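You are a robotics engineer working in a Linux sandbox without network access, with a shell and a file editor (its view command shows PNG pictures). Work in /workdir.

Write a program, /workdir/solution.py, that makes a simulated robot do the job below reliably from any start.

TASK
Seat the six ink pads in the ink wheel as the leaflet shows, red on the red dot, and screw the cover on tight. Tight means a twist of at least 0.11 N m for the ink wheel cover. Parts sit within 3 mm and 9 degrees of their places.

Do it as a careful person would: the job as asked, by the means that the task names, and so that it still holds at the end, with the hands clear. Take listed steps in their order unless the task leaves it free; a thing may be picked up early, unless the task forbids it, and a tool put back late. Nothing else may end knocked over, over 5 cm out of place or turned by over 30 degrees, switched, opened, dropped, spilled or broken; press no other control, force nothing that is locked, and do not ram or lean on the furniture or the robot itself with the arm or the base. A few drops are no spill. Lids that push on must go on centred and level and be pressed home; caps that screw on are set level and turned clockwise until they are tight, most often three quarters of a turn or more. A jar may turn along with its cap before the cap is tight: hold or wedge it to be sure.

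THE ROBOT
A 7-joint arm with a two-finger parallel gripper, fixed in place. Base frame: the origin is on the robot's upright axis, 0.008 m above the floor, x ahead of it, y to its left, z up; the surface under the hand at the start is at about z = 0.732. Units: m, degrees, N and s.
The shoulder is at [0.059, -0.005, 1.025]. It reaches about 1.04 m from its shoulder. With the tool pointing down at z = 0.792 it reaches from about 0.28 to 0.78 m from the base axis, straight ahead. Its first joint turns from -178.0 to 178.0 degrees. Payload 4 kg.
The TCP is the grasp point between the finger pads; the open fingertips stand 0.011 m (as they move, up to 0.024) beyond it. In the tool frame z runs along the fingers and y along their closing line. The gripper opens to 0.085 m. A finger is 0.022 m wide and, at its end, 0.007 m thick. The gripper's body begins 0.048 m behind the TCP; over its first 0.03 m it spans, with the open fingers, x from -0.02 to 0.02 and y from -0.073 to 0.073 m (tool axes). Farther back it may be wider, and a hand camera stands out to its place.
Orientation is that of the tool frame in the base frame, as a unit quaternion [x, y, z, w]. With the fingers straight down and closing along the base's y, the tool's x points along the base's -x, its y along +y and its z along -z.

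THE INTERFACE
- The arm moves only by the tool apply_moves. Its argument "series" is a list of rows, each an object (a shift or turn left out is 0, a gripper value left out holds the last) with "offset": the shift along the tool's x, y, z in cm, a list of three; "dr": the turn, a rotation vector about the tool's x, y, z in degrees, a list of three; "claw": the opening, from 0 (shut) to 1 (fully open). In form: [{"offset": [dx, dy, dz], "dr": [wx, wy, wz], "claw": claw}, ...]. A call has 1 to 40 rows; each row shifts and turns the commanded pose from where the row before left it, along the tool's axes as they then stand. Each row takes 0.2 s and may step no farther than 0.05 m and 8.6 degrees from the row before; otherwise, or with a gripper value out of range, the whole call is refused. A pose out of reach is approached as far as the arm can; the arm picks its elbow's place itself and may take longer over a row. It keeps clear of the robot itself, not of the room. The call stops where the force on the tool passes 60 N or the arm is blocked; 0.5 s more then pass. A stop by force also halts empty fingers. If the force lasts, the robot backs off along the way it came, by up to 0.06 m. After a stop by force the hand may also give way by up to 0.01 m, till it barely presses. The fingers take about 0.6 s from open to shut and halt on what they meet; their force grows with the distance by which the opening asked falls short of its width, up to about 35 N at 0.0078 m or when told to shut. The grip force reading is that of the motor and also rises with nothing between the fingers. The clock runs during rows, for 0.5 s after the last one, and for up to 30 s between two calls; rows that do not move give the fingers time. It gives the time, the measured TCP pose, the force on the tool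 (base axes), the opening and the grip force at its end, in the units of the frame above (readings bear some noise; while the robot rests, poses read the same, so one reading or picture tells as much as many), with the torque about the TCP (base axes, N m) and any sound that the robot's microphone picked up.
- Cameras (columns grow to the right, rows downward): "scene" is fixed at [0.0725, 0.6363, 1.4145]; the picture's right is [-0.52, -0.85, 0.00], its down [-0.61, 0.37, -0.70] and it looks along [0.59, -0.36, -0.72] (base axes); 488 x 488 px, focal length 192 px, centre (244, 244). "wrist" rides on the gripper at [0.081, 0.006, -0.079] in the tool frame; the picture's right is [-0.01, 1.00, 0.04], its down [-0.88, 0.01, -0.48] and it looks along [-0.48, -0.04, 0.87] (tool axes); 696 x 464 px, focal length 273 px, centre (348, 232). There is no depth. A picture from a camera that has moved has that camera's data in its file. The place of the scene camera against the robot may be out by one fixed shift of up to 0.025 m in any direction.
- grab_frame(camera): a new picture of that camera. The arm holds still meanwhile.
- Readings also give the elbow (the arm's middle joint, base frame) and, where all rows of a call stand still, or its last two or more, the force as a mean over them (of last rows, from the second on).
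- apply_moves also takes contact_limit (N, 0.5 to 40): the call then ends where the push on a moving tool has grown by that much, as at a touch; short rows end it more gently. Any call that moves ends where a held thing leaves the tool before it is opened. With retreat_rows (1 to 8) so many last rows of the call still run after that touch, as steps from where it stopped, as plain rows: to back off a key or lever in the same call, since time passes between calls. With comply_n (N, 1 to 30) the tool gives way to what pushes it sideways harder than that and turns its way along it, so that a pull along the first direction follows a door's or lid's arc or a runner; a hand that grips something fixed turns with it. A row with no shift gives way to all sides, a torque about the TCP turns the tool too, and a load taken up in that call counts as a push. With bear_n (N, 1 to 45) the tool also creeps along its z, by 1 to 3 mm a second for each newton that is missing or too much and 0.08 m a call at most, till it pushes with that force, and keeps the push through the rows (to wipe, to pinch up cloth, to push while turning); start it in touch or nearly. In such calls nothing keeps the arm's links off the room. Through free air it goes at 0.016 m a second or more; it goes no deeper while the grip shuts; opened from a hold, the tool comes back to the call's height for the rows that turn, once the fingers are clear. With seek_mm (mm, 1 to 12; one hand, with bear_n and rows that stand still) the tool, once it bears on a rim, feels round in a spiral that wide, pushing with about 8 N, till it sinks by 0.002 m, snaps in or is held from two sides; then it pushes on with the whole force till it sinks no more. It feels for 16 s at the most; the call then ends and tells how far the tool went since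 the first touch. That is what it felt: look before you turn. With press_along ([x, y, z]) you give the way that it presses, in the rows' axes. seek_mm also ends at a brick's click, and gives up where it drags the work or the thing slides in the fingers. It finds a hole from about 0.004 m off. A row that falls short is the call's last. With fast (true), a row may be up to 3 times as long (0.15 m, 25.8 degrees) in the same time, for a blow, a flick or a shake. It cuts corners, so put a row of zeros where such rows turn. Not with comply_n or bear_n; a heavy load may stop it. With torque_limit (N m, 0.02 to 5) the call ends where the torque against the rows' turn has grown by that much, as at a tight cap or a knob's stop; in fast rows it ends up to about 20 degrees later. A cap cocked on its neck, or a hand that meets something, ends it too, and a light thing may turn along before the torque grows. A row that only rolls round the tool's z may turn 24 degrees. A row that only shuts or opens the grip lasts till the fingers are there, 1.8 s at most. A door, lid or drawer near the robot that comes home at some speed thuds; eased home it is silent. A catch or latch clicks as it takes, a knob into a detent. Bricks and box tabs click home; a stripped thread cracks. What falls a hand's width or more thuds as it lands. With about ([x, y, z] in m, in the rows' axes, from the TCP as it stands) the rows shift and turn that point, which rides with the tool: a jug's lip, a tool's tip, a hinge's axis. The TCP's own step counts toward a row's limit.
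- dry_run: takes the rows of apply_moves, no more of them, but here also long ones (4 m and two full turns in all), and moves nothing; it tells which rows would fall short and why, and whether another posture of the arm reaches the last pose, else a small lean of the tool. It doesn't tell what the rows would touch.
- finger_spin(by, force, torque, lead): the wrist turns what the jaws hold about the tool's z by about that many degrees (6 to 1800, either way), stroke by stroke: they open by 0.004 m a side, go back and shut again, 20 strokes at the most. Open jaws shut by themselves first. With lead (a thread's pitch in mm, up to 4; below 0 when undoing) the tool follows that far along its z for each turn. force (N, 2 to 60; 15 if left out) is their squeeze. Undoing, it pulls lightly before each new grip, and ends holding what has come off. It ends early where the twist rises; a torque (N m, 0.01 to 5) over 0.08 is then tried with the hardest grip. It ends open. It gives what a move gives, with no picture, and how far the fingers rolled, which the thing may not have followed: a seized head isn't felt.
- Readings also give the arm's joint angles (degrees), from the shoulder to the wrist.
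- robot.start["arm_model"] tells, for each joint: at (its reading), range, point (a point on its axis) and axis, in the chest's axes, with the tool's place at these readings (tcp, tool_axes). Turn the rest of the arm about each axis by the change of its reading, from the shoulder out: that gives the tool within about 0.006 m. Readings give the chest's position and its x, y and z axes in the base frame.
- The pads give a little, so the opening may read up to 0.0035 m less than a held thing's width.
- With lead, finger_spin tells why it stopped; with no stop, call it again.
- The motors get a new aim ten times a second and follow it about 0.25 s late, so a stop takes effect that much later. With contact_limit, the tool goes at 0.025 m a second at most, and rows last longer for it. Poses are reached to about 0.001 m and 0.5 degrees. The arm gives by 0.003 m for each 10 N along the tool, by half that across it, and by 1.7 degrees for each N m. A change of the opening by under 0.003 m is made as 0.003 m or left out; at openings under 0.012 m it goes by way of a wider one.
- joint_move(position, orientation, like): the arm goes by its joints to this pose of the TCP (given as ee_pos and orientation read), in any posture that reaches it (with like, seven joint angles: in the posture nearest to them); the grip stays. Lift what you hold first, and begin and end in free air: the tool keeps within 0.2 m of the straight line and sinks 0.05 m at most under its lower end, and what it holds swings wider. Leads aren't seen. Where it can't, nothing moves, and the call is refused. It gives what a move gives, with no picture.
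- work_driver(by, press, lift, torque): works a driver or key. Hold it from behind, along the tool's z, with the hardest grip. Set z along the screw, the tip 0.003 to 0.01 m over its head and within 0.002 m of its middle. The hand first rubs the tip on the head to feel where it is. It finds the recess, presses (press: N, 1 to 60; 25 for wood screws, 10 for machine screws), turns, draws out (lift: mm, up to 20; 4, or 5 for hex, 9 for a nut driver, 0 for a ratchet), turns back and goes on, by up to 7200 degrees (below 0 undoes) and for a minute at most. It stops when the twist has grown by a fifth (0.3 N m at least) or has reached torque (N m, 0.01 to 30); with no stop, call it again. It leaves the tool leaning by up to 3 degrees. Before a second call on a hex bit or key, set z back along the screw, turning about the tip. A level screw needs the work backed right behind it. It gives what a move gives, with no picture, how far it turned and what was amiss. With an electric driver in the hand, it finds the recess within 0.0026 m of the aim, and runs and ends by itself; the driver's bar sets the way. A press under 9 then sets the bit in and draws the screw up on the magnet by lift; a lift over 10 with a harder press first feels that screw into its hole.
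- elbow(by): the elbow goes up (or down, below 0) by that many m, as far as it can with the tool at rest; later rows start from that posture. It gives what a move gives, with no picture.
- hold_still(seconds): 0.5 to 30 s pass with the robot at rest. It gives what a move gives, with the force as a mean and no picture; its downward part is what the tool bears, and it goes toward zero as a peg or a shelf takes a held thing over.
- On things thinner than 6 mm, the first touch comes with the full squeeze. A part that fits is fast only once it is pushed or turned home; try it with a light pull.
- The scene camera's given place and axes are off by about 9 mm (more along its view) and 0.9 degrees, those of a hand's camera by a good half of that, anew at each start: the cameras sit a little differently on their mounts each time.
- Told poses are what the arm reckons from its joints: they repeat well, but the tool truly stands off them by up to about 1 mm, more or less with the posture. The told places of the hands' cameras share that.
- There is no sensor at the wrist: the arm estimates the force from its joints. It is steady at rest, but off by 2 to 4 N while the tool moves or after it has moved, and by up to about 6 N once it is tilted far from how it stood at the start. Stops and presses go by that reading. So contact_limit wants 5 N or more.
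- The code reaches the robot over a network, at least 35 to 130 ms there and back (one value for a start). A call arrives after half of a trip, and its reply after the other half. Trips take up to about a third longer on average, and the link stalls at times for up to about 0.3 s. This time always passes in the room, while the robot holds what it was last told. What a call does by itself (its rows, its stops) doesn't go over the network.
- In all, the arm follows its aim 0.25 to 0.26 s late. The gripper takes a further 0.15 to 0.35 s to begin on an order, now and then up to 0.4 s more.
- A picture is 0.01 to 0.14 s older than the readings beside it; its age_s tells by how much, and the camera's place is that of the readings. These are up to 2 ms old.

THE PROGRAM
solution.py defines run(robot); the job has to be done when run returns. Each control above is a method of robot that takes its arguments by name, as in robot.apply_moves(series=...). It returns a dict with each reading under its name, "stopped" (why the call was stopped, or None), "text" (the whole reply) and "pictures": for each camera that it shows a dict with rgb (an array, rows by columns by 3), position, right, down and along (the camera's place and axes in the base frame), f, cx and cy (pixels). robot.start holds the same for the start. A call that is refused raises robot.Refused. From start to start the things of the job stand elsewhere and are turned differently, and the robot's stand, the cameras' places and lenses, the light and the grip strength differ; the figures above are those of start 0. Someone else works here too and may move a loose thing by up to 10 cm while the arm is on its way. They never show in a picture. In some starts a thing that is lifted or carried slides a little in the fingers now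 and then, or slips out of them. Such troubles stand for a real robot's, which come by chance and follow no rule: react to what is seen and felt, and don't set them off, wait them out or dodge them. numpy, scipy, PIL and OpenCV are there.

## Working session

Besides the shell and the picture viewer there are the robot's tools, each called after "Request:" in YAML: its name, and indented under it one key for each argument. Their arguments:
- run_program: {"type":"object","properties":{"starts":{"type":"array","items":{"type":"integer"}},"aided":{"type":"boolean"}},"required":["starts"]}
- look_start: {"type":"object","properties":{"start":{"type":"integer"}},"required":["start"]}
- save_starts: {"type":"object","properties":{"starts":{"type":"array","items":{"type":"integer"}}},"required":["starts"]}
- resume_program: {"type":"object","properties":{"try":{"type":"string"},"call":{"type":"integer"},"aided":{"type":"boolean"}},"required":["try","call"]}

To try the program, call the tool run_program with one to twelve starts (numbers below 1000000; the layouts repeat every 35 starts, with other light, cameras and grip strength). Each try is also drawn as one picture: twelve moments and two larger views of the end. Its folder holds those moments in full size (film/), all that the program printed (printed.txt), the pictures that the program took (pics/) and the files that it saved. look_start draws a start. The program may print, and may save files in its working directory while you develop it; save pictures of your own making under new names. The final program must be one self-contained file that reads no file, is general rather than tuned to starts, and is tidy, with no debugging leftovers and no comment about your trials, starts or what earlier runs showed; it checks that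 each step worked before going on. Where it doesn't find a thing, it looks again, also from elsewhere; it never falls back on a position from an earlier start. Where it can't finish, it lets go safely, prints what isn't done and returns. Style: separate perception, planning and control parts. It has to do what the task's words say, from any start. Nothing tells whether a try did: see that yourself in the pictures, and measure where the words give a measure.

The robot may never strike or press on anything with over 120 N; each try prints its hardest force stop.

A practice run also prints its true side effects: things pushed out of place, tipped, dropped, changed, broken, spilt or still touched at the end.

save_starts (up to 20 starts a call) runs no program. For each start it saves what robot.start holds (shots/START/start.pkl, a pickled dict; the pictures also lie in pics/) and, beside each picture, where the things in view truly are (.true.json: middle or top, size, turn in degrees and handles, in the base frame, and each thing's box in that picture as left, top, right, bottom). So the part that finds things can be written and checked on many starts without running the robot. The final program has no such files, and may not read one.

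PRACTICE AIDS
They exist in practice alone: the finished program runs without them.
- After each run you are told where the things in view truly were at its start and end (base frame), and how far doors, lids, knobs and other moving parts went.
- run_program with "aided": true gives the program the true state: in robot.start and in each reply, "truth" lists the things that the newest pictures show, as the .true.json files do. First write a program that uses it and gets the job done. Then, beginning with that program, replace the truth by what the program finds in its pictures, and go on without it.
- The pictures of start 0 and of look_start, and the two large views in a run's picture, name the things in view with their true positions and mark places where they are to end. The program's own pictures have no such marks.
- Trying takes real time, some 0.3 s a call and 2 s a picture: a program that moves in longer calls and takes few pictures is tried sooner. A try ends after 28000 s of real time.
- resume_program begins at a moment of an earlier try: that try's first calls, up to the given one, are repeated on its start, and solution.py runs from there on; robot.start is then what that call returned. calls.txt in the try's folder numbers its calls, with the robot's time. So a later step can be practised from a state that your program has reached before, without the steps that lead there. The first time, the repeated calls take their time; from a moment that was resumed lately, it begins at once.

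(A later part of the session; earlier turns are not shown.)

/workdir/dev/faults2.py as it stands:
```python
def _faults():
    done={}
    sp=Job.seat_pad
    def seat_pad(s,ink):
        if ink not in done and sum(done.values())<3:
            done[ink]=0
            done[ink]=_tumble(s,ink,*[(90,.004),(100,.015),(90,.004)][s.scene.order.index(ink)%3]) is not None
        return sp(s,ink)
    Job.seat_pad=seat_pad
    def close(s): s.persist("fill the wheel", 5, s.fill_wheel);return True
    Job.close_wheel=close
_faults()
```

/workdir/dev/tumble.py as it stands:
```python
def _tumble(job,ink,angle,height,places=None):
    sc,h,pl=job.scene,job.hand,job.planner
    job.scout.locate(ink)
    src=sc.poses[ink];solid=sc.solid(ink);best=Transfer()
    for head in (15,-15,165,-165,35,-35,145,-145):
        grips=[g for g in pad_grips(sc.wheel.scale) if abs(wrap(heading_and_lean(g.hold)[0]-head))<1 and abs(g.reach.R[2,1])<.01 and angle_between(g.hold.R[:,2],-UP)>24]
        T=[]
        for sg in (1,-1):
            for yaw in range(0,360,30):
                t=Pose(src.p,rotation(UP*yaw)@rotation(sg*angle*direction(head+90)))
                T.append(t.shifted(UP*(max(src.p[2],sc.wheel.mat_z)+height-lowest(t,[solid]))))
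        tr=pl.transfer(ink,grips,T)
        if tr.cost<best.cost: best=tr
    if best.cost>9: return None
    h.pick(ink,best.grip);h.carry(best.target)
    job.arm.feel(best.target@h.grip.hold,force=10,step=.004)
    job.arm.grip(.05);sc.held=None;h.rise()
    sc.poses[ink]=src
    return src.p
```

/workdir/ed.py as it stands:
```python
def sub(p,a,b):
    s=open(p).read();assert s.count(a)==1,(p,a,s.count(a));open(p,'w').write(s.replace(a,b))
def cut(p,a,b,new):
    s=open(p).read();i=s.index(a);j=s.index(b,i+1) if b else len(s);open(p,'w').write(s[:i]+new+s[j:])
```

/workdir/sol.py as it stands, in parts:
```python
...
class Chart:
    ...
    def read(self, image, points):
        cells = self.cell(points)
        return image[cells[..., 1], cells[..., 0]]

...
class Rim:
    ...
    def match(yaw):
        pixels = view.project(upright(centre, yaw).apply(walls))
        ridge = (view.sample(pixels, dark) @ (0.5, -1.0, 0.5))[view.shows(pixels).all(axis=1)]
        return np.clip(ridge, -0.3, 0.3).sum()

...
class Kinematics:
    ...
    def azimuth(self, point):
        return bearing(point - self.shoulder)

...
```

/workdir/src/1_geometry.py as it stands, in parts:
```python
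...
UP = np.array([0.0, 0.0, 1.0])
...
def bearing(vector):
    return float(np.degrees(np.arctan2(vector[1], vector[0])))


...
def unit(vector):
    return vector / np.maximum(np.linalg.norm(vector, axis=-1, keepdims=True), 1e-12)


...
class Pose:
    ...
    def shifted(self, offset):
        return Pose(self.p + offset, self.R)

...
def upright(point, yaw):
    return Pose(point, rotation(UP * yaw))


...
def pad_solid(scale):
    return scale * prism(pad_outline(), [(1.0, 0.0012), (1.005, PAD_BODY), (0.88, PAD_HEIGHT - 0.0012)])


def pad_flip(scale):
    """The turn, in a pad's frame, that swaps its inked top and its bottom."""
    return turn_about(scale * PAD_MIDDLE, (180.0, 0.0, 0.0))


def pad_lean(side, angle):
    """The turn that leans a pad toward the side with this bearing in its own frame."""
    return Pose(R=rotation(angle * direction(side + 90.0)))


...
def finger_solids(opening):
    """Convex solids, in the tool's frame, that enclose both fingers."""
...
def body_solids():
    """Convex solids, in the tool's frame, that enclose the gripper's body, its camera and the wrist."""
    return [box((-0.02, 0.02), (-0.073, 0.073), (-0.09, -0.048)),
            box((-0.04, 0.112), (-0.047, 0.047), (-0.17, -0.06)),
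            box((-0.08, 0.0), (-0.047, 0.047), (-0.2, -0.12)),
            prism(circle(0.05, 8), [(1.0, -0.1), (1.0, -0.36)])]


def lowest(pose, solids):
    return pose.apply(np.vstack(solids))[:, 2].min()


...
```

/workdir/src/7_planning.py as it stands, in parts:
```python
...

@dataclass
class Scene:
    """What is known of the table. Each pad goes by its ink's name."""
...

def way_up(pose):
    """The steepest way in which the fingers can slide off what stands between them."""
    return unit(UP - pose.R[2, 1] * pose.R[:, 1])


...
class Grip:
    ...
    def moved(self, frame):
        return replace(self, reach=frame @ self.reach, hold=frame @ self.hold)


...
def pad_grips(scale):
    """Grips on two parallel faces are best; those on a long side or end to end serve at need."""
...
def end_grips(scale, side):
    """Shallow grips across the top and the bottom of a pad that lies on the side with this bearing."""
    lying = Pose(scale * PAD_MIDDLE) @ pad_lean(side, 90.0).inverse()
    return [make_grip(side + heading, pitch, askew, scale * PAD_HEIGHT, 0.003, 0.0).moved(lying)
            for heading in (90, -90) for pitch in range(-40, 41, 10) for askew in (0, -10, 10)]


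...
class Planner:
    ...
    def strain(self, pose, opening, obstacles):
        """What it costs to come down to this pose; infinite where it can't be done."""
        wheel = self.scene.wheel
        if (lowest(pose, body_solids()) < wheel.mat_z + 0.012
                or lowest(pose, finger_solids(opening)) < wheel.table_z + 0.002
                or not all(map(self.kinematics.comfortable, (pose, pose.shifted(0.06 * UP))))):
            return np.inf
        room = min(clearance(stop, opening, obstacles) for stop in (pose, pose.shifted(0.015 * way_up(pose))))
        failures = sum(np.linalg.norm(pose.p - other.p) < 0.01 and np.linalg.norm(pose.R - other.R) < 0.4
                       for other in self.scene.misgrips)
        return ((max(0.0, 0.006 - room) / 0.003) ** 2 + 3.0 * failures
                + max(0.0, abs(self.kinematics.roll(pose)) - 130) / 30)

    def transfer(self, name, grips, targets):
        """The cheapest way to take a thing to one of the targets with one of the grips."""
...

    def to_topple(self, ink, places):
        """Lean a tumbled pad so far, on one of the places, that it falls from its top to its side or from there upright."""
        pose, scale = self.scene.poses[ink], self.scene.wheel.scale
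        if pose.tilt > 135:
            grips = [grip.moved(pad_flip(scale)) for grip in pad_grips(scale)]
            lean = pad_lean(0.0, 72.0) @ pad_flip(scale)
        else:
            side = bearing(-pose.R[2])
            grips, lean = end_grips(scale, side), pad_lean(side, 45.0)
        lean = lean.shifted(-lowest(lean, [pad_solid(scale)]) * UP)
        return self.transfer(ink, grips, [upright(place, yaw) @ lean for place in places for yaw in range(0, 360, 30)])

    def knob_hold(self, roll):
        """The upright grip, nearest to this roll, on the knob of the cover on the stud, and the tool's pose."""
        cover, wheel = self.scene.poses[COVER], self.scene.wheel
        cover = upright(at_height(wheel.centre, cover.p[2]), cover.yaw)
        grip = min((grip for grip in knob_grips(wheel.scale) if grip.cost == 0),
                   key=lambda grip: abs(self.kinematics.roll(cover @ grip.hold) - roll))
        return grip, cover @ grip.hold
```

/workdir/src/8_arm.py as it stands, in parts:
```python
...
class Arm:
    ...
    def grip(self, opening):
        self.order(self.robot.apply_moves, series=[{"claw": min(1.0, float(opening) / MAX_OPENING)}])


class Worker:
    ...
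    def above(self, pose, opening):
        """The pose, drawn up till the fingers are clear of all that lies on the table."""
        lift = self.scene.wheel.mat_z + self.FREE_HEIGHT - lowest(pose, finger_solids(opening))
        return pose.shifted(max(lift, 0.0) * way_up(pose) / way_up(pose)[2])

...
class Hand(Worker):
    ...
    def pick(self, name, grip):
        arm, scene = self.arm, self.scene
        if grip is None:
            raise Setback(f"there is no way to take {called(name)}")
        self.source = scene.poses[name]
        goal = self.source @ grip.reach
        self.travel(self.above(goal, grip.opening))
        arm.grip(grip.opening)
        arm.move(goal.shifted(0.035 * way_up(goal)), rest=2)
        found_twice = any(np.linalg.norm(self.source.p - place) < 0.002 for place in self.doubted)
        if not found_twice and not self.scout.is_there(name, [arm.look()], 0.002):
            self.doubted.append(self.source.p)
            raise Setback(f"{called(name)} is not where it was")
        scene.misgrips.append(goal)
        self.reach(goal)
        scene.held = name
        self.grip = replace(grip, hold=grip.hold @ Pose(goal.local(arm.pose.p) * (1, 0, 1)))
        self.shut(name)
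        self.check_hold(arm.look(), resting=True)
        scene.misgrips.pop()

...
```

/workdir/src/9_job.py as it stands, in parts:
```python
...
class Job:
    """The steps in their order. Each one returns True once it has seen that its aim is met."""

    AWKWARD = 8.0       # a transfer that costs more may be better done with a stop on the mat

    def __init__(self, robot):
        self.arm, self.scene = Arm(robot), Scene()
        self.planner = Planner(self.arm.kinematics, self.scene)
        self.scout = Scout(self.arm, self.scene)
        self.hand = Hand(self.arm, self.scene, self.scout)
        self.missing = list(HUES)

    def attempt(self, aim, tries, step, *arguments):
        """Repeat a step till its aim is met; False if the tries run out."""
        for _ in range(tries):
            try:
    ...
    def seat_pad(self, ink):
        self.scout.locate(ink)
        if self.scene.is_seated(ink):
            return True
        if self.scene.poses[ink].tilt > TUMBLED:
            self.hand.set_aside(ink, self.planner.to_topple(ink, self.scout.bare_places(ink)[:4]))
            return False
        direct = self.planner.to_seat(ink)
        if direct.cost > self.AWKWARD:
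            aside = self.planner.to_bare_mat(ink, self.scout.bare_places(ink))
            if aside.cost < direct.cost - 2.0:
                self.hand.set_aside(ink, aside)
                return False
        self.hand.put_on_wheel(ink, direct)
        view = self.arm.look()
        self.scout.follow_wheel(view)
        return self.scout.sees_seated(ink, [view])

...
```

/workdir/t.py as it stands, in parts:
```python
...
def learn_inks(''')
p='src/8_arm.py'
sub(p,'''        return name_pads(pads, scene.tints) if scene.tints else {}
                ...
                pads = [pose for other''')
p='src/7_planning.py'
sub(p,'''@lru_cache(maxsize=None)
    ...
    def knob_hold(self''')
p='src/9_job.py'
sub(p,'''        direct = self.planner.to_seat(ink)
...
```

```bash
cd /workdir && python - <<'EOF'
from ed import *
sub('src/7_planning.py','pad_lean(0.0, 72.0)','pad_lean(15.0, 83.0)')
EOF
./build.sh dev/rec.py dev/tumble.py dev/faults2.py dev/trace.py && python -c "import solution"
```

```text
(no output)
```

Request:
run_program:
  starts: [42,43,44,45]
  aided: true

```text
start 42: the program ran to its end; ended at 905 s after 458 calls; force stops 0; side effects: none; picture: runs/022_start42/film.png
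truly, at the start (base frame, m): ink wheel base middle [0.689, -0.037, 0.774], turned -83.0 degrees; petal ink pad middle [0.743, -0.193, 0.762], turned -34.0 degrees; petal ink pad middle [0.683, -0.231, 0.762], turned 144.0 degrees; petal ink pad middle [0.563, -0.221, 0.762], turned 126.0 degrees; petal ink pad middle [0.501, -0.044, 0.755], turned -51.0 degrees; petal ink pad middle [0.699, -0.273, 0.762], turned -120.0 degrees; petal ink pad middle [0.649, -0.177, 0.762], turned -19.0 degrees; ink wheel cover middle [0.676, 0.185, 0.775], turned -122.0 degrees; letter o block middle [0.594, -0.35, 0.767], turned -82.0 degrees; letter t block middle [0.598, -0.404, 0.767], turned -77.0 degrees; letter k block middle [0.653, -0.345, 0.767], turned -93.0 degrees; heart block middle [0.657, -0.4, 0.767], turned -89.0 degrees; letter e block middle [0.713, -0.341, 0.767], turned -84.0 degrees; letter y block middle [0.717, -0.395, 0.767], turned -80.0 degrees; type holder middle [0.661, -0.585, 0.769], turned -86.0 degrees; thumb nut middle [0.778, -0.376, 0.757], turned 94.0 degrees
truly, at the end (base frame, m): ink wheel base middle [0.689, -0.037, 0.774], turned -83.0 degrees; petal ink pad middle [0.738, -0.03, 0.774], turned -83.0 degrees; petal ink pad middle [0.72, -0.078, 0.774], turned -143.0 degrees; petal ink pad middle [0.67, -0.084, 0.774], turned 157.0 degrees; petal ink pad middle [0.639, -0.043, 0.774], turned 97.0 degrees; petal ink pad middle [0.658, 0.004, 0.774], turned 38.0 degrees; petal ink pad middle [0.708, 0.01, 0.774], turned -23.0 degrees; ink wheel cover middle [0.676, 0.185, 0.775], turned -122.0 degrees; project board middle [0.664, -0.013, 0.748], turned -87.0 degrees; ink wheel leaflet middle [0.957, -0.04, 0.879], turned -91.0 degrees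; letter e block middle [0.713, -0.341, 0.767], turned -84.0 degrees; letter k block middle [0.653, -0.345, 0.767], turned -93.0 degrees; letter o block middle [0.594, -0.35, 0.767], turned -82.0 degrees; thumb nut middle [0.778, -0.376, 0.757], turned 94.0 degrees; letter y block middle [0.717, -0.395, 0.767], turned -80.0 degrees; heart block middle [0.657, -0.4, 0.767], turned -89.0 degrees
Done: clockwise from the red dot sit red, orange, yellow, blue, green, purple, and the cover is tight.

start 43: the program ran to its end; ended at 1095 s after 650 calls; force stops 0; side effects: none; picture: runs/022_start43/film.png
truly, at the start (base frame, m): ink wheel base middle [0.678, 0.222, 0.771], turned -93.0 degrees; petal ink pad middle [0.802, 0.092, 0.752], turned 164.0 degrees; petal ink pad middle [0.721, -0.115, 0.759], turned 118.0 degrees; petal ink pad middle [0.499, 0.036, 0.754], turned -143.0 degrees; petal ink pad middle [0.654, 0.025, 0.759], turned 126.0 degrees; petal ink pad middle [0.751, -0.037, 0.759], turned -148.0 degrees; petal ink pad middle [0.589, -0.033, 0.759], turned 139.0 degrees; ink wheel cover middle [0.746, 0.397, 0.772], turned -94.0 degrees; letter o block middle [0.536, -0.127, 0.764], turned -89.0 degrees; letter k block middle [0.594, -0.131, 0.764], turned -100.0 degrees; letter t block middle [0.532, -0.181, 0.764], turned -84.0 degrees; heart block middle [0.591, -0.184, 0.764], turned -96.0 degrees; letter e block middle [0.652, -0.134, 0.764], turned -91.0 degrees; letter y block middle [0.649, -0.188, 0.764], turned -87.0 degrees; project board middle [0.665, 0.206, 0.745], turned -97.0 degrees; thumb nut middle [0.711, -0.177, 0.754], turned 87.0 degrees
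truly, at the end (base frame, m): ink wheel base middle [0.678, 0.222, 0.771], turned -93.0 degrees; petal ink pad middle [0.775, 0.068, 0.759], turned -100.0 degrees; petal ink pad middle [0.721, -0.115, 0.759], turned 118.0 degrees; petal ink pad middle [0.499, 0.036, 0.754], turned -143.0 degrees; petal ink pad middle [0.654, 0.025, 0.759], turned 126.0 degrees; petal ink pad middle [0.751, -0.037, 0.759], turned -148.0 degrees; petal ink pad middle [0.589, -0.033, 0.759], turned 139.0 degrees; ink wheel cover middle [0.746, 0.397, 0.772], turned -94.0 degrees; project board middle [0.665, 0.206, 0.745], turned -97.0 degrees; letter e block middle [0.652, -0.134, 0.764], turned -91.0 degrees; letter k block middle [0.594, -0.131, 0.764], turned -100.0 degrees; letter o block middle [0.536, -0.127, 0.764], turned -89.0 degrees; ink wheel leaflet middle [0.951, 0.147, 0.872], turned -95.0 degrees; thumb nut middle [0.711, -0.177, 0.754], turned 87.0 degrees; letter y block middle [0.649, -0.188, 0.764], turned -87.0 degrees; heart block middle [0.591, -0.184, 0.764], turned -96.0 degrees
Trying again to seat the red pad: there is no way to take the red pad.
Trying again to seat the red pad: there is no way to take the red pad.
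Trying again to seat the red pad: there is no way to take the red pad.
Trying again to seat the red pad: there is no way to take the red pad.
Trying again to seat the red pad: there is no way to take the red pad.
Trying again to seat the red pad: there is no way to take the red pad.
Trying again to seat the red pad: there is no way to take the red pad.
Trying again to seat the red pad: there is no way to take the red pad.
Trying again to seat the red pad: there is no way to take the red pad.
Trying again to seat the red pad: there is no way to take the red pad.
Trying again to seat the red pad: there is no way to take the red pad.
Trying again to seat the red pad: there is no way to take the red pad.
Trying again to seat the red pad: there is no way to take the red pad.
Trying again to seat the red pad: there is no way to take the red pad.
Trying again to seat the red pad: there is no way to take the red pad.
Trying again to seat the red pad: there is no way to take the red pad.
Trying again to seat the red pad: there is no way to take the red pad.
Trying again to seat the red pad: there is no way to take the red pad.
Trying again to seat the red pad: there is no way to take the red pad.
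Trying again to seat the red pad: there is no way to take the red pad.
Trying again to seat the red pad: there is no way to take the red pad.
Trying again to seat the red pad: there is no way to take the red pad.
Trying again to seat the red pad: there is no way to take the red pad.
Trying again to seat the red pad: there is no way to take the red pad.
Trying again to seat the red pad: there is no way to take the red pad.
Stopped: could not fill the wheel. Not done: seating the red pad, seating the orange pad, seating the yellow pad, seating the purple pad, seating the green pad, seating the blue pad, screwing the cover on tight.

start 44: the program ran to its end; ended at 649 s after 339 calls; force stops 0; side effects: none; picture: runs/022_start44/film.png
truly, at the start (base frame, m): ink wheel base middle [0.575, 0.31, 0.768], turned -107.0 degrees; petal ink pad middle [0.688, -0.019, 0.755], turned -82.0 degrees; petal ink pad middle [0.718, 0.158, 0.752], turned -132.0 degrees; petal ink pad middle [0.496, 0.021, 0.752], turned 68.0 degrees; petal ink pad middle [0.561, 0.188, 0.755], turned -50.0 degrees; petal ink pad middle [0.724, 0.277, 0.751], turned 25.0 degrees; petal ink pad middle [0.456, 0.207, 0.755], turned -89.0 degrees; ink wheel cover middle [0.584, 0.568, 0.769], turned 65.0 degrees; letter t block middle [0.491, -0.077, 0.76], turned -81.0 degrees; heart block middle [0.549, -0.077, 0.76], turned -93.0 degrees; letter o block middle [0.491, -0.024, 0.76], turned -86.0 degrees; letter k block middle [0.549, -0.025, 0.76], turned -97.0 degrees; letter y block middle [0.606, -0.077, 0.76], turned -84.0 degrees; letter e block middle [0.606, -0.025, 0.76], turned -88.0 degrees; thumb nut middle [0.666, -0.063, 0.75], turned 90.0 degrees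; type holder middle [0.539, -0.253, 0.761], turned -90.0 degrees
truly, at the end (base frame, m): ink wheel base middle [0.575, 0.31, 0.768], turned -107.0 degrees; petal ink pad middle [0.625, 0.294, 0.768], turned -107.0 degrees; petal ink pad middle [0.587, 0.259, 0.768], turned -167.0 degrees; petal ink pad middle [0.536, 0.274, 0.768], turned 132.0 degrees; petal ink pad middle [0.525, 0.325, 0.768], turned 74.0 degrees; petal ink pad middle [0.563, 0.361, 0.768], turned 12.0 degrees; petal ink pad middle [0.613, 0.345, 0.768], turned -47.0 degrees; ink wheel cover middle [0.584, 0.568, 0.769], turned 65.0 degrees; project board middle [0.588, 0.332, 0.741], turned -93.0 degrees; ink wheel leaflet middle [0.875, 0.245, 0.876], turned -95.0 degrees; letter k block middle [0.549, -0.025, 0.76], turned -97.0 degrees; letter e block middle [0.606, -0.025, 0.76], turned -88.0 degrees; letter o block middle [0.491, -0.024, 0.76], turned -86.0 degrees; heart block middle [0.549, -0.077, 0.76], turned -93.0 degrees; letter y block middle [0.606, -0.077, 0.76], turned -84.0 degrees; letter t block middle [0.491, -0.077, 0.76], turned -81.0 degrees
Done: clockwise from the red dot sit red, orange, yellow, green, purple, blue, and the cover is tight.

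start 45: the program ran to its end; ended at 1287 s after 689 calls; force stops 0; side effects: none; picture: runs/022_start45/film.png
truly, at the start (base frame, m): ink wheel base middle [0.616, 0.317, 0.766], turned -81.0 degrees; petal ink pad middle [0.717, 0.267, 0.754], turned -173.0 degrees; petal ink pad middle [0.679, 0.091, 0.754], turned -54.0 degrees; petal ink pad middle [0.611, 0.153, 0.754], turned -13.0 degrees; petal ink pad middle [0.667, -0.004, 0.754], turned -138.0 degrees; petal ink pad middle [0.416, 0.174, 0.747], turned 155.0 degrees; petal ink pad middle [0.483, 0.145, 0.754], turned -136.0 degrees; ink wheel cover middle [0.628, 0.554, 0.767], turned 129.0 degrees; heart block middle [0.555, -0.06, 0.76], turned -95.0 degrees; letter k block middle [0.556, -0.006, 0.76], turned -99.0 degrees; letter t block middle [0.495, -0.058, 0.76], turned -83.0 degrees; letter o block middle [0.497, -0.004, 0.76], turned -88.0 degrees; letter y block middle [0.614, -0.062, 0.76], turned -86.0 degrees; letter e block middle [0.616, -0.008, 0.76], turned -90.0 degrees; thumb nut middle [0.677, -0.049, 0.751], turned 88.0 degrees; type holder middle [0.539, -0.243, 0.762], turned -92.0 degrees
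truly, at the end (base frame, m): ink wheel base middle [0.616, 0.317, 0.766], turned -81.0 degrees; petal ink pad middle [0.662, 0.324, 0.766], turned -81.0 degrees; petal ink pad middle [0.646, 0.28, 0.766], turned -141.0 degrees; petal ink pad middle [0.599, 0.273, 0.766], turned 159.0 degrees; petal ink pad middle [0.571, 0.31, 0.766], turned 98.0 degrees; petal ink pad middle [0.586, 0.353, 0.766], turned 39.0 degrees; petal ink pad middle [0.633, 0.361, 0.766], turned -21.0 degrees; ink wheel cover middle [0.628, 0.554, 0.767], turned 129.0 degrees; project board middle [0.605, 0.324, 0.741], turned -92.0 degrees; ink wheel leaflet middle [0.877, 0.284, 0.867], turned -95.0 degrees; letter k block middle [0.556, -0.006, 0.76], turned -99.0 degrees; letter e block middle [0.616, -0.008, 0.76], turned -90.0 degrees; letter o block middle [0.497, -0.004, 0.76], turned -88.0 degrees; heart block middle [0.555, -0.06, 0.76], turned -95.0 degrees; letter y block middle [0.614, -0.062, 0.76], turned -86.0 degrees; letter t block middle [0.495, -0.058, 0.76], turned -83.0 degrees
Trying again to seat the red pad: the arm fell short.
Trying again to seat the yellow pad: stopped in row 13: the held thing left the tool; the commanded pose is now the measured one.
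Trying again to seat the yellow pad: the yellow pad is not where it was.
Trying again to seat the purple pad: stopped in row 12: the held thing left the tool; the commanded pose is now the measured one.
Trying again to seat the purple pad: stopped in row 10: the held thing left the tool; the commanded pose is now the measured one.
Done: clockwise from the red dot sit red, orange, yellow, purple, blue, green, and the cover is tight.
```

```bash
cd /workdir && for r in 42 44 45; do echo == $r; grep "locate\|lower gap\|>>\|SEARCH" runs/022_start$r/log.txt | sed 's/\[[-0-9., ]*\] \[[-0-9., ]*\]$//' | cut -c1-130 | grep -v "true tilt 0$\|gap 0\.[0-9]"; done; echo; sed -n 16,40p runs/022_start43/log.txt | cut -c1-150
```

```text
== 42
66 v25 locate red [ 746.1 -187.2   15.4] tilt 90 ERR [-0.1  2.1  0.1] yaw 91 true tilt 90
180 v60 locate yellow [ 559.2 -223.1   15.6] tilt 92 ERR [ 0.2  1.2 -0.2] yaw -95 true tilt 90
205 v68  lower gap -0.2 
275 v91 SEARCH blue
282 v94 locate blue [490.  -90.7  14.2] tilt 179 ERR [0.5 1.1 0.2] yaw -179 true tilt 180
308 v102  lower gap 1.0 
317 v105 locate blue [576.1  44.9  16.3] tilt 92 ERR [-0.8  0.6  0.6] yaw 97 true tilt 90
418 v135  lower gap -0.1 
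455 v150 >> Done: clockwise from the red dot sit red, orange, yellow, blue, green, purple, and the cover is tight.
== 44
74 v28 locate red [733.1 -15.2   9.3] tilt 91 ERR [-0.6  0.1  0.2] yaw -91 true tilt 90
103 v38  lower gap -6.6 
126 v44  lower gap 1.1 
136 v48 locate orange [719.1 154.7  -3.3] tilt 10 ERR [-1.5 -0.1  0.6] yaw -1 true tilt 12
186 v63 locate yellow [490.8  20.7  -2.5] tilt 11 ERR [-1.2  0.2  1. ] yaw 1 true tilt 14
206 v68 locate yellow [495.5  22.5   9.5] tilt 91 ERR [-0.9 -1.2  1.1] yaw 91 true tilt 90
287 v93 locate purple [718.3 282.3  -2.4] tilt 13 ERR [-1.   0.1  0.9] yaw -2 true tilt 16
300 v96  lower gap 1.1 
336 v108 >> Done: clockwise from the red dot sit red, orange, yellow, green, purple, blue, and the cover is tight.
== 45
66 v25 locate red [700.7 261.5  14.2] tilt 88 ERR [-0.5  1.3 -0. ] yaw 89 true tilt 90
95 v35  lower gap -0.3 
97 v35 >> Trying again to seat the red pad: the arm fell short.
110 v38 locate red [461.4 249.1   9.8] tilt 96 ERR [1.1 1.5 1.2] yaw 90 true tilt 90
135 v46  lower gap -0.5 
188 v62  lower gap -0.1 
207 v68 >> Trying again to seat the yellow pad: stopped in row 13: the held thing left the tool; the commanded pose is now the mea
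247 v85 SEARCH yellow
258 v89 >> Trying again to seat the yellow pad: the yellow pad is not where it was.
325 v110 locate purple [664.3  19.9  18.9] tilt 179 ERR [-0.4  0.3  0.2] yaw 179 true tilt 180
351 v120 >> Trying again to seat the purple pad: stopped in row 12: the held thing left the tool; the commanded pose is now the me
373 v129 SEARCH purple
380 v132 locate purple [695.1  39.8  14.9] tilt 162 ERR [-0.6  1.1  0.2] yaw 178 true tilt 159
409 v142  lower gap 1.4 
441 v154 SEARCH purple
465 v165 SEARCH purple
472 v168 locate purple [430.1 267.8   6.7] tilt 87 ERR [-1.1  0.6 -0.3] yaw -87 true tilt 90
494 v176 >> Trying again to seat the purple pad: stopped in row 10: the held thing left the tool; the commanded pose is now the me
520 v187 SEARCH purple
527 v190 locate purple [618.6  42.6  -3. ] tilt 16 ERR [-0.3  0.9 -0.9] yaw 2 true tilt 19
599 v212 locate green [485.7 141.4  13.8] tilt 90 ERR [-0.8  0.3 -0.6] yaw -93 true tilt 90
686 v241 >> Done: clockwise from the red dot sit red, orange, yellow, purple, blue, green, and the cover is tight.

51 v21  there red 0.93 [ 0.6  0.2 -0.  -0.   0.   0.4]
54 v22   held 0.15 [-0.9 -0.1 -0.1  0.1 -0.2 -0.1] w 29.2
74 v28  there red 0.97 [ 0.2 -0.   0.  -0.   0.  -0.5]
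74 v28 locate red [768.6  69.4  19.8] tilt 178 ERR [-1.   0.  -1.7] yaw 179 true tilt 180
92 v36  plan red inf None
92 v36 >> Trying again to seat the red pad: there is no way to take the red pad.
100 v39  there red 0.95 [-0.1 -0.1  0.   0.  -0.  -0.4]
100 v39 locate red [768.8  69.   20.3] tilt 179 ERR [-1.   0.1 -1.3] yaw 180 true tilt 180
113 v45  plan red inf None
113 v45 >> Trying again to seat the red pad: there is no way to take the red pad.
121 v48  there red 0.97 [-0.1  0.1  0.  -0.   0.   0.5]
121 v48 locate red [768.7  69.5  19.9] tilt 177 ERR [-0.9  0.  -1.6] yaw 179 true tilt 180
138 v56  plan red inf None
138 v56 >> Trying again to seat the red pad: there is no way to take the red pad.
146 v59  there red 0.96 [ 0.1 -0.   0.   0.  -0.  -0.2]
146 v59 locate red [768.5  69.4  20. ] tilt 178 ERR [-1.2  0.1 -1.6] yaw 179 true tilt 180
159 v65  plan red inf None
159 v65 >> Trying again to seat the red pad: there is no way to take the red pad.
167 v68  there red 0.98 [-0.   0.   0.  -0.   0.   0.3]
167 v68 locate red [768.5  69.3  20.1] tilt 178 ERR [-1.1  0.  -1.4] yaw 179 true tilt 180
184 v76  plan red inf None
184 v76 >> Trying again to seat the red pad: there is no way to take the red pad.
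192 v79  there red 0.96 [-0.1 -0.1  0.   0.  -0.  -0.2]
192 v79 locate red [768.8  69.1  20.2] tilt 179 ERR [-1.  -0.  -1.5] yaw 180 true tilt 180
205 v85  plan red inf None
```

```bash
cd /workdir && sed -n '/^8[7-9] \|^9[0-9] \|^10[0-3] /p' runs/022_start45/moves.txt | sed 's/<set_aside.*//;s/<attempt.*//' | cut -c1-260; grep -n "plan red" runs/022_start45/log.txt | tail -4; python - <<'EOF'
import re
L=open('runs/022_start45/calls.txt').read().split('\n')
print([l[:200] for l in L if re.match(r'\s*9[5-8]\b',l)])
EOF
```

```text
87 PIC 34 look<pick
88 apply_ {'series': 13, 'contact_limit': 9} t 165.6 [0.7025, 0.2534, 0.786] F [2.9, -1.0, -0.2] Tz 0.02 w 0.0288 q [20, 69, -8, 37, 10, 75, -21]   order<follow<glide<feel<reach<pick
89 apply_ {'series': 1} t 166.8 [0.7026, 0.2534, 0.7863] F [3.0, -1.0, 0.4] Tz -0.11 w 0.0187 q [20, 69, -8, 37, 10, 75, -21]   order<grip<shut<pick
90 PIC 35 look<pick
91 apply_ {'series': 6} t 168.9 [0.7024, 0.2536, 0.8465] F [2.6, -0.8, -3.2] Tz -0.01 w 0.0187 q [20, 66, -8, 32, 9, 83, -20]   order<follow<glide<go<move<carry<set_down
92 apply_ {'series': 12} t 171.8 [0.4716, 0.2691, 0.8397] F [-1.1, -1.2, -2.9] Tz -0.02 w 0.0187 q [45, 69, 5, 43, 15, 109, -64]   order<follow<glide<go<travel<carry<set_down
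93 apply_ {'series': 11, 'contact_limit': 10} t 174.6 [0.4704, 0.2705, 0.8019] F [-0.5, -1.3, -1.2] Tz -0.08 w 0.0187 q [45, 72, 5, 44, 14, 106, -65]   order<follow<glide<feel<lower<g<set_down
94 apply_ {'series': 4, 'contact_limit': 10} t 176.0 [0.4712, 0.27, 0.7926] F [-0.6, 1.1, -3.0] Tz -0.08 w 0.0187 q [45, 73, 5, 44, 14, 105, -66]   order<follow<glide<feel<lower<g<set_down
95 apply_ {'series': 15, 'contact_limit': 7} t 179.2 [0.4711, 0.2711, 0.78] F [-2.0, -3.5, -2.4] Tz 0.01 w 0.0187 q [45, 74, 5, 43, 14, 105, -66] stopped in row 13: the force on the tool changed by as much as was asked; the commanded po STOPPED order<follow<gl
96 apply_ {'series': 1} t 180.3 [0.4712, 0.2709, 0.78] F [-0.3, -0.4, -0.4] Tz 0.03 w 0.0288 q [45, 74, 5, 43, 14, 104, -66]   order<grip<release<set_down
97 apply_ {'series': 12} t 182.4 [0.4853, 0.3086, 0.8229] F [-0.7, -0.1, -3.1] Tz -0.02 w 0.0288 q [49, 78, 21, 25, 1, 118, -58] out of reach, approached as far as the arm can: row 7 (row 7: joint 6 at its end (1 is at   order<follow<glide<go<move<rise<release
98 apply_ {'series': 1} t 183.6 [0.4853, 0.3086, 0.823] F [-0.8, -0.2, -3.0] Tz -0.02 w 0.0389 q [49, 78, 21, 25, 1, 118, -58]   order<grip<release<let_go<stand_clear
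99 apply_ {'series': 7} t 184.3 [0.4862, 0.3103, 0.8253] F [-1.5, -0.8, -2.3] Tz 0.07 w 0.0389 q [49, 78, 21, 25, 1, 117, -59] out of reach, approached as far as the arm can: row 1 (row 1: joint 6 at its end (1 is at   order<follow<glide<go<move<rise<release<l
100 apply_ {'series': 1} t 185.5 [0.4863, 0.3104, 0.8252] F [-1.3, -0.8, -2.5] Tz 0.05 w 0.0487 q [49, 78, 21, 25, 1, 117, -59]   order<grip<release<let_go<stand_clear
101 apply_ {'series': 7} t 186.3 [0.4866, 0.3121, 0.8286] F [-1.0, -0.9, -2.3] Tz 0.03 w 0.0487 q [48, 78, 18, 25, 4, 118, -60] out of reach, approached as far as the arm can: row 1 (row 1: joint 6 at its end (1 is at   order<follow<glide<go<move<rise<release<
102 apply_ {'series': 1} t 187.4 [0.4865, 0.3122, 0.8288] F [-1.1, -0.8, -2.3] Tz 0.05 w 0.0588 q [48, 78, 18, 24, 4, 118, -59]   order<grip<release<let_go<stand_clear
103 apply_ {'series': 6} t 188.2 [0.4862, 0.3136, 0.831] F [-3.0, 0.8, -1.8] Tz 0.27 w 0.0588 q [49, 77, 22, 25, 0, 117, -58] out of reach, approached as far as the arm can: row 1 (row 1: joint 6 at its end (1 is at   order<follow<glide<go<move<rise<release<le
15:47 v20  plan red inf None
20:83 v33  plan red 0.1 head 38 pitch 90 cost 0.0 roll -17->-55
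27:123 v44  plan red 0.0 head -141 pitch 90 cost 0.0 roll 84->-125
33:145 v49  plan red 0.5 head -165 pitch 0 cost 0.0 roll -145->-4
['95 179.2 s apply_moves', '96 180.3 s apply_moves', '97 182.4 s apply_moves', '98 183.6 s apply_moves']
```

```bash
cd /workdir && python - <<'EOF'
from ed import *
sub('src/7_planning.py','''        wheel = self.scene.wheel
        if (lowest(pose, body_solids()) < wheel.mat_z + 0.012
                or lowest(pose, finger_solids(opening)) < wheel.table_z + 0.002
                or not all(map(self.kinematics.comfortable, (pose, pose.shifted(0.06 * UP))))):
''','''        wheel = self.scene.wheel
        if (lowest(pose, body_solids()) < wheel.mat_z + 0.012
                or lowest(pose, finger_solids(opening)) < wheel.table_z + 0.002
                or not all(map(self.kinematics.comfortable, (pose, pose.shifted(0.06 * UP), drawn_up(pose, 0.06))))):
''')
sub('src/7_planning.py','''def way_up(pose):
    """The steepest way in which the fingers can slide off what stands between them."""
    return unit(UP - pose.R[2, 1] * pose.R[:, 1])
''','''def drawn_up(pose, height):
    """The tool's pose, raised along the steepest way in which the fingers slide off what stands between them."""
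    way = UP - pose.R[2, 1] * pose.R[:, 1]
    return pose.shifted(height * way / way[2])
''')
sub('src/7_planning.py','pose.shifted(0.015 * way_up(pose))','drawn_up(pose, 0.015)')
sub('src/8_arm.py','return pose.shifted(max(lift, 0.0) * way_up(pose) / way_up(pose)[2])','return drawn_up(pose, max(lift, 0.0))')
sub('src/8_arm.py','goal.shifted(0.035 * way_up(goal))','drawn_up(goal, 0.035)')
cut('src/7_planning.py','    def to_topple(','    def knob_hold','''    def to_topple(self, ink, places):
        """Lean a tumbled pad so far, on one of the places, that it falls from its top to its side, or on upright.

        Where the arm can't do that in one go, the pad is first laid so that it can be leant across the arm's way.
        """
        pose, scale = self.scene.poses[ink], self.scene.wheel.scale
        if pose.tilt > 135:
            side, flip = 15.0, pad_flip(scale)
            grips, lying, leant = [grip.moved(flip) for grip in pad_grips(scale)], flip, pad_lean(side, 83.0) @ flip
        else:
            side = bearing(-pose.R[2])
            grips, lying, leant = end_grips(scale, side), pad_lean(side, 90.0), pad_lean(side, 45.0)

        def plan(attitude, turns):
            attitude = attitude.shifted(-lowest(attitude, [pad_solid(scale)]) * UP)
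            return self.transfer(ink, grips, [upright(place, self.kinematics.azimuth(place) + turn - side) @ attitude
                                              for place in places for turn in turns])

        direct, prepared = plan(leant, range(0, 360, 30)), plan(lying, (90, -90))
        return direct if direct.cost < prepared.cost + AWKWARD else prepared

''')
sub('src/7_planning.py','''@dataclass
class Transfer:''','''AWKWARD = 8.0       # a transfer that costs more may be better done with a stop on the mat


@dataclass
class Transfer:''')
sub('src/9_job.py','''    AWKWARD = 8.0       # a transfer that costs more may be better done with a stop on the mat

''','')
sub('src/9_job.py','self.AWKWARD','AWKWARD')
EOF
grep -n way_up src/*.py dev/*.py
./build.sh dev/rec.py dev/tumble.py dev/faults2.py dev/trace.py && python -c "import solution"
```

```text
(no output)
```

Request:
run_program:
  starts: [43,3,9,14,20,25]
  aided: true

```text
start 43: the program ran to its end; ended at 688 s after 371 calls; force stops 0; side effects: none; picture: runs/023_start43/film.png
truly, at the start (base frame, m): ink wheel base middle [0.678, 0.222, 0.771], turned -93.0 degrees; petal ink pad middle [0.802, 0.092, 0.752], turned 164.0 degrees; petal ink pad middle [0.721, -0.115, 0.759], turned 118.0 degrees; petal ink pad middle [0.499, 0.036, 0.754], turned -143.0 degrees; petal ink pad middle [0.654, 0.025, 0.759], turned 126.0 degrees; petal ink pad middle [0.751, -0.037, 0.759], turned -148.0 degrees; petal ink pad middle [0.589, -0.033, 0.759], turned 139.0 degrees; ink wheel cover middle [0.746, 0.397, 0.772], turned -94.0 degrees; letter o block middle [0.536, -0.127, 0.764], turned -89.0 degrees; letter k block middle [0.594, -0.131, 0.764], turned -100.0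 degrees; letter t block middle [0.532, -0.181, 0.764], turned -84.0 degrees; heart block middle [0.591, -0.184, 0.764], turned -96.0 degrees; letter e block middle [0.652, -0.134, 0.764], turned -91.0 degrees; letter y block middle [0.649, -0.188, 0.764], turned -87.0 degrees; project board middle [0.665, 0.206, 0.745], turned -97.0 degrees; thumb nut middle [0.711, -0.177, 0.754], turned 87.0 degrees
truly, at the end (base frame, m): ink wheel base middle [0.678, 0.222, 0.771], turned -93.0 degrees; petal ink pad middle [0.727, 0.219, 0.771], turned -93.0 degrees; petal ink pad middle [0.7, 0.177, 0.771], turned -154.0 degrees; petal ink pad middle [0.65, 0.18, 0.771], turned 145.0 degrees; petal ink pad middle [0.628, 0.224, 0.771], turned 87.0 degrees; petal ink pad middle [0.655, 0.266, 0.771], turned 27.0 degrees; petal ink pad middle [0.705, 0.263, 0.771], turned -33.0 degrees; ink wheel cover middle [0.746, 0.397, 0.772], turned -94.0 degrees; project board middle [0.665, 0.206, 0.745], turned -97.0 degrees; ink wheel leaflet middle [0.951, 0.147, 0.872], turned -95.0 degrees; letter e block middle [0.652, -0.134, 0.764], turned -91.0 degrees; letter k block middle [0.594, -0.131, 0.764], turned -100.0 degrees; letter o block middle [0.536, -0.127, 0.764], turned -89.0 degrees; thumb nut middle [0.711, -0.177, 0.754], turned 87.0 degrees; letter y block middle [0.649, -0.188, 0.764], turned -87.0 degrees; heart block middle [0.591, -0.184, 0.764], turned -96.0 degrees
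Trying again to seat the red pad: stopped in row 6: the held thing left the tool; the commanded pose is now the measured one.
Done: clockwise from the red dot sit red, orange, yellow, purple, green, blue, and the cover is tight.

start 3: the program ran to its end; ended at 766 s after 404 calls; force stops 0; side effects: none; picture: runs/023_start3/film.png
truly, at the start (base frame, m): ink wheel base middle [0.594, 0.22, 0.764], turned -83.0 degrees; petal ink pad middle [0.602, -0.029, 0.751], turned -26.0 degrees; petal ink pad middle [0.65, 0.003, 0.751], turned 43.0 degrees; petal ink pad middle [0.524, -0.019, 0.751], turned -86.0 degrees; petal ink pad middle [0.696, -0.093, 0.751], turned -77.0 degrees; petal ink pad middle [0.449, 0.12, 0.744], turned -133.0 degrees; petal ink pad middle [0.599, 0.045, 0.751], turned 101.0 degrees; ink wheel cover middle [0.607, 0.412, 0.765], turned -156.0 degrees; letter o block middle [0.516, -0.118, 0.756], turned -87.0 degrees; letter k block middle [0.573, -0.119, 0.756], turned -98.0 degrees; letter t block middle [0.514, -0.171, 0.756], turned -82.0 degrees; letter e block middle [0.631, -0.12, 0.756], turned -89.0 degrees; heart block middle [0.572, -0.172, 0.756], turned -94.0 degrees; project board middle [0.61, 0.213, 0.737], turned -92.0 degrees; letter y block middle [0.63, -0.173, 0.756], turned -85.0 degrees
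truly, at the end (base frame, m): ink wheel base middle [0.594, 0.22, 0.764], turned -83.0 degrees; petal ink pad middle [0.647, 0.226, 0.764], turned -83.0 degrees; petal ink pad middle [0.626, 0.177, 0.764], turned -143.0 degrees; petal ink pad middle [0.573, 0.171, 0.764], turned 156.0 degrees; petal ink pad middle [0.541, 0.214, 0.764], turned 97.0 degrees; petal ink pad middle [0.562, 0.263, 0.764], turned 36.0 degrees; petal ink pad middle [0.615, 0.269, 0.764], turned -23.0 degrees; ink wheel cover middle [0.607, 0.412, 0.765], turned -156.0 degrees; project board middle [0.61, 0.213, 0.737], turned -92.0 degrees; ink wheel leaflet middle [0.887, 0.204, 0.877], turned -86.0 degrees; letter k block middle [0.573, -0.119, 0.756], turned -98.0 degrees; letter o block middle [0.516, -0.118, 0.756], turned -87.0 degrees; letter e block middle [0.631, -0.12, 0.756], turned -89.0 degrees; heart block middle [0.572, -0.172, 0.756], turned -94.0 degrees; letter t block middle [0.514, -0.171, 0.756], turned -82.0 degrees; letter y block middle [0.63, -0.173, 0.756], turned -85.0 degrees
Done: clockwise from the red dot sit red, orange, yellow, purple, blue, green, and the cover is tight.

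start 9: the program ran to its end; ended at 802 s after 437 calls; force stops 0; side effects: none; picture: runs/023_start9/film.png
truly, at the start (base frame, m): ink wheel base middle [0.575, 0.31, 0.768], turned -107.0 degrees; petal ink pad middle [0.688, -0.019, 0.755], turned -82.0 degrees; petal ink pad middle [0.718, 0.158, 0.752], turned -132.0 degrees; petal ink pad middle [0.496, 0.021, 0.752], turned 68.0 degrees; petal ink pad middle [0.561, 0.188, 0.755], turned -50.0 degrees; petal ink pad middle [0.724, 0.277, 0.751], turned 25.0 degrees; petal ink pad middle [0.456, 0.207, 0.755], turned -89.0 degrees; ink wheel cover middle [0.584, 0.568, 0.769], turned 65.0 degrees; project board middle [0.588, 0.332, 0.741], turned -93.0 degrees
truly, at the end (base frame, m): ink wheel base middle [0.575, 0.31, 0.768], turned -107.0 degrees; petal ink pad middle [0.625, 0.294, 0.768], turned -107.0 degrees; petal ink pad middle [0.587, 0.259, 0.768], turned -167.0 degrees; petal ink pad middle [0.537, 0.275, 0.768], turned 133.0 degrees; petal ink pad middle [0.525, 0.325, 0.768], turned 72.0 degrees; petal ink pad middle [0.563, 0.361, 0.768], turned 13.0 degrees; petal ink pad middle [0.614, 0.345, 0.768], turned -47.0 degrees; ink wheel cover middle [0.584, 0.568, 0.769], turned 65.0 degrees; project board middle [0.588, 0.332, 0.741], turned -93.0 degrees; ink wheel leaflet middle [0.875, 0.245, 0.876], turned -95.0 degrees; letter k block middle [0.549, -0.025, 0.76], turned -97.0 degrees; letter e block middle [0.606, -0.025, 0.76], turned -88.0 degrees; letter o block middle [0.491, -0.024, 0.76], turned -86.0 degrees; heart block middle [0.549, -0.077, 0.76], turned -93.0 degrees; letter y block middle [0.606, -0.077, 0.76], turned -84.0 degrees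; letter t block middle [0.491, -0.077, 0.76], turned -81.0 degrees
Done: clockwise from the red dot sit red, orange, yellow, green, purple, blue, and the cover is tight.

start 14: the program ran to its end; ended at 895 s after 476 calls; force stops 0; side effects: none; picture: runs/023_start14/film.png
truly, at the start (base frame, m): ink wheel base middle [0.658, 0.23, 0.778], turned -72.0 degrees; petal ink pad middle [0.663, -0.008, 0.765], turned 102.0 degrees; petal ink pad middle [0.843, -0.002, 0.758], turned -30.0 degrees; petal ink pad middle [0.421, 0.032, 0.758], turned -31.0 degrees; petal ink pad middle [0.733, 0.057, 0.765], turned -103.0 degrees; petal ink pad middle [0.679, 0.056, 0.765], turned -109.0 degrees; petal ink pad middle [0.491, 0.189, 0.758], turned -86.0 degrees; ink wheel cover middle [0.627, 0.445, 0.779], turned -143.0 degrees; letter o block middle [0.585, -0.092, 0.77], turned -80.0 degrees; letter t block middle [0.591, -0.146, 0.77], turned -75.0 degrees; letter k block middle [0.644, -0.086, 0.77], turned -91.0 degrees; heart block middle [0.65, -0.14, 0.77], turned -87.0 degrees; letter e block middle [0.703, -0.079, 0.77], turned -82.0 degrees; letter y block middle [0.709, -0.133, 0.77], turned -78.0 degrees; project board middle [0.643, 0.239, 0.751], turned -84.0 degrees; thumb nut middle [0.769, -0.112, 0.76], turned 96.0 degrees
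truly, at the end (base frame, m): ink wheel base middle [0.658, 0.23, 0.778], turned -72.0 degrees; petal ink pad middle [0.708, 0.246, 0.778], turned -72.0 degrees; petal ink pad middle [0.697, 0.194, 0.778], turned -133.0 degrees; petal ink pad middle [0.647, 0.178, 0.778], turned 168.0 degrees; petal ink pad middle [0.608, 0.214, 0.778], turned 108.0 degrees; petal ink pad middle [0.619, 0.266, 0.778], turned 48.0 degrees; petal ink pad middle [0.668, 0.281, 0.778], turned -11.0 degrees; ink wheel cover middle [0.628, 0.445, 0.779], turned -143.0 degrees; project board middle [0.643, 0.239, 0.751], turned -84.0 degrees; ink wheel leaflet middle [0.905, 0.308, 0.879], turned -83.0 degrees; letter k block middle [0.644, -0.086, 0.77], turned -91.0 degrees; letter e block middle [0.703, -0.079, 0.77], turned -82.0 degrees; letter o block middle [0.585, -0.092, 0.77], turned -78.0 degrees; heart block middle [0.65, -0.14, 0.77], turned -87.0 degrees; letter y block middle [0.709, -0.133, 0.77], turned -78.0 degrees; letter t block middle [0.591, -0.146, 0.77], turned -75.0 degrees
Done: clockwise from the red dot sit red, orange, yellow, green, purple, blue, and the cover is tight.

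start 20: the program ran to its end; ended at 703 s after 367 calls; force stops 0; side effects: none; picture: runs/023_start20/film.png
truly, at the start (base frame, m): ink wheel base middle [0.582, 0.257, 0.769], turned -110.0 degrees; petal ink pad middle [0.727, 0.139, 0.757], turned 100.0 degrees; petal ink pad middle [0.719, 0.192, 0.757], turned 164.0 degrees; petal ink pad middle [0.366, 0.071, 0.75], turned -136.0 degrees; petal ink pad middle [0.409, 0.252, 0.75], turned 153.0 degrees; petal ink pad middle [0.599, 0.064, 0.757], turned 179.0 degrees; petal ink pad middle [0.695, -0.036, 0.757], turned 114.0 degrees; ink wheel cover middle [0.63, 0.439, 0.771], turned -98.0 degrees; letter o block middle [0.506, -0.049, 0.762], turned -87.0 degrees; letter k block middle [0.564, -0.05, 0.762], turned -98.0 degrees; letter t block middle [0.505, -0.103, 0.762], turned -82.0 degrees; heart block middle [0.563, -0.103, 0.762], turned -94.0 degrees; letter e block middle [0.622, -0.051, 0.762], turned -89.0 degrees; letter y block middle [0.622, -0.104, 0.762], turned -85.0 degrees; thumb nut middle [0.683, -0.09, 0.752], turned 89.0 degrees; type holder middle [0.551, -0.282, 0.764], turned -91.0 degrees
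truly, at the end (base frame, m): ink wheel base middle [0.582, 0.257, 0.769], turned -110.0 degrees; petal ink pad middle [0.631, 0.239, 0.769], turned -110.0 degrees; petal ink pad middle [0.591, 0.207, 0.769], turned -170.0 degrees; petal ink pad middle [0.543, 0.224, 0.769], turned 130.0 degrees; petal ink pad middle [0.534, 0.275, 0.769], turned 69.0 degrees; petal ink pad middle [0.574, 0.308, 0.769], turned 10.0 degrees; petal ink pad middle [0.622, 0.29, 0.769], turned -50.0 degrees; ink wheel cover middle [0.63, 0.439, 0.771], turned -98.0 degrees; project board middle [0.602, 0.277, 0.743], turned -91.0 degrees; ink wheel leaflet middle [0.874, 0.146, 0.863], turned -88.0 degrees; letter k block middle [0.564, -0.05, 0.762], turned -98.0 degrees; letter o block middle [0.506, -0.049, 0.762], turned -87.0 degrees; letter e block middle [0.622, -0.051, 0.762], turned -89.0 degrees; heart block middle [0.563, -0.103, 0.762], turned -94.0 degrees; letter t block middle [0.505, -0.103, 0.762], turned -82.0 degrees; letter y block middle [0.622, -0.104, 0.762], turned -85.0 degrees
Done: clockwise from the red dot sit red, orange, yellow, blue, purple, green, and the cover is tight.

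start 25: the program ran to its end; ended at 859 s after 433 calls; force stops 0; side effects: none; picture: runs/023_start25/film.png
truly, at the start (base frame, m): ink wheel base middle [0.33, -0.551, 0.764], turned -179.0 degrees; petal ink pad middle [0.15, -0.535, 0.753], turned -16.0 degrees; petal ink pad middle [0.164, -0.673, 0.753], turned 150.0 degrees; petal ink pad middle [0.273, -0.394, 0.746], turned -111.0 degrees; petal ink pad middle [0.219, -0.568, 0.753], turned 127.0 degrees; petal ink pad middle [0.191, -0.419, 0.746], turned 113.0 degrees; petal ink pad middle [0.127, -0.709, 0.75], turned 176.0 degrees; ink wheel cover middle [0.568, -0.586, 0.766], turned 20.0 degrees; letter o block middle [0.012, -0.489, 0.759], turned -174.0 degrees; letter k block middle [0.014, -0.545, 0.759], turned 175.0 degrees; letter t block middle [-0.039, -0.491, 0.759], turned -169.0 degrees; heart block middle [-0.037, -0.547, 0.759], turned 179.0 degrees; letter e block middle [0.016, -0.601, 0.759], turned -176.0 degrees; letter y block middle [-0.035, -0.603, 0.759], turned -172.0 degrees; thumb nut middle [-0.019, -0.661, 0.749], turned 2.0 degrees; project board middle [0.345, -0.563, 0.74], turned -177.0 degrees
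truly, at the end (base frame, m): ink wheel base middle [0.33, -0.551, 0.764], turned -179.0 degrees; petal ink pad middle [0.332, -0.599, 0.764], turned -177.0 degrees; petal ink pad middle [0.29, -0.577, 0.764], turned 121.0 degrees; petal ink pad middle [0.289, -0.529, 0.764], turned 62.0 degrees; petal ink pad middle [0.329, -0.504, 0.764], turned 1.0 degrees; petal ink pad middle [0.371, -0.526, 0.764], turned -58.0 degrees; petal ink pad middle [0.373, -0.574, 0.764], turned -118.0 degrees; ink wheel cover middle [0.568, -0.586, 0.766], turned 20.0 degrees; project board middle [0.345, -0.563, 0.74], turned -177.0 degrees; ink wheel leaflet middle [0.387, -0.832, 0.875], turned 178.0 degrees; letter k block middle [0.014, -0.545, 0.759], turned 175.0 degrees; letter e block middle [0.016, -0.601, 0.759], turned -176.0 degrees; letter o block middle [0.012, -0.489, 0.759], turned -172.0 degrees; heart block middle [-0.037, -0.547, 0.759], turned 179.0 degrees; letter y block middle [-0.035, -0.603, 0.759], turned -172.0 degrees; thumb nut middle [-0.019, -0.661, 0.749], turned 2.0 degrees
Done: clockwise from the red dot sit red, orange, yellow, purple, blue, green, and the cover is tight.
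```

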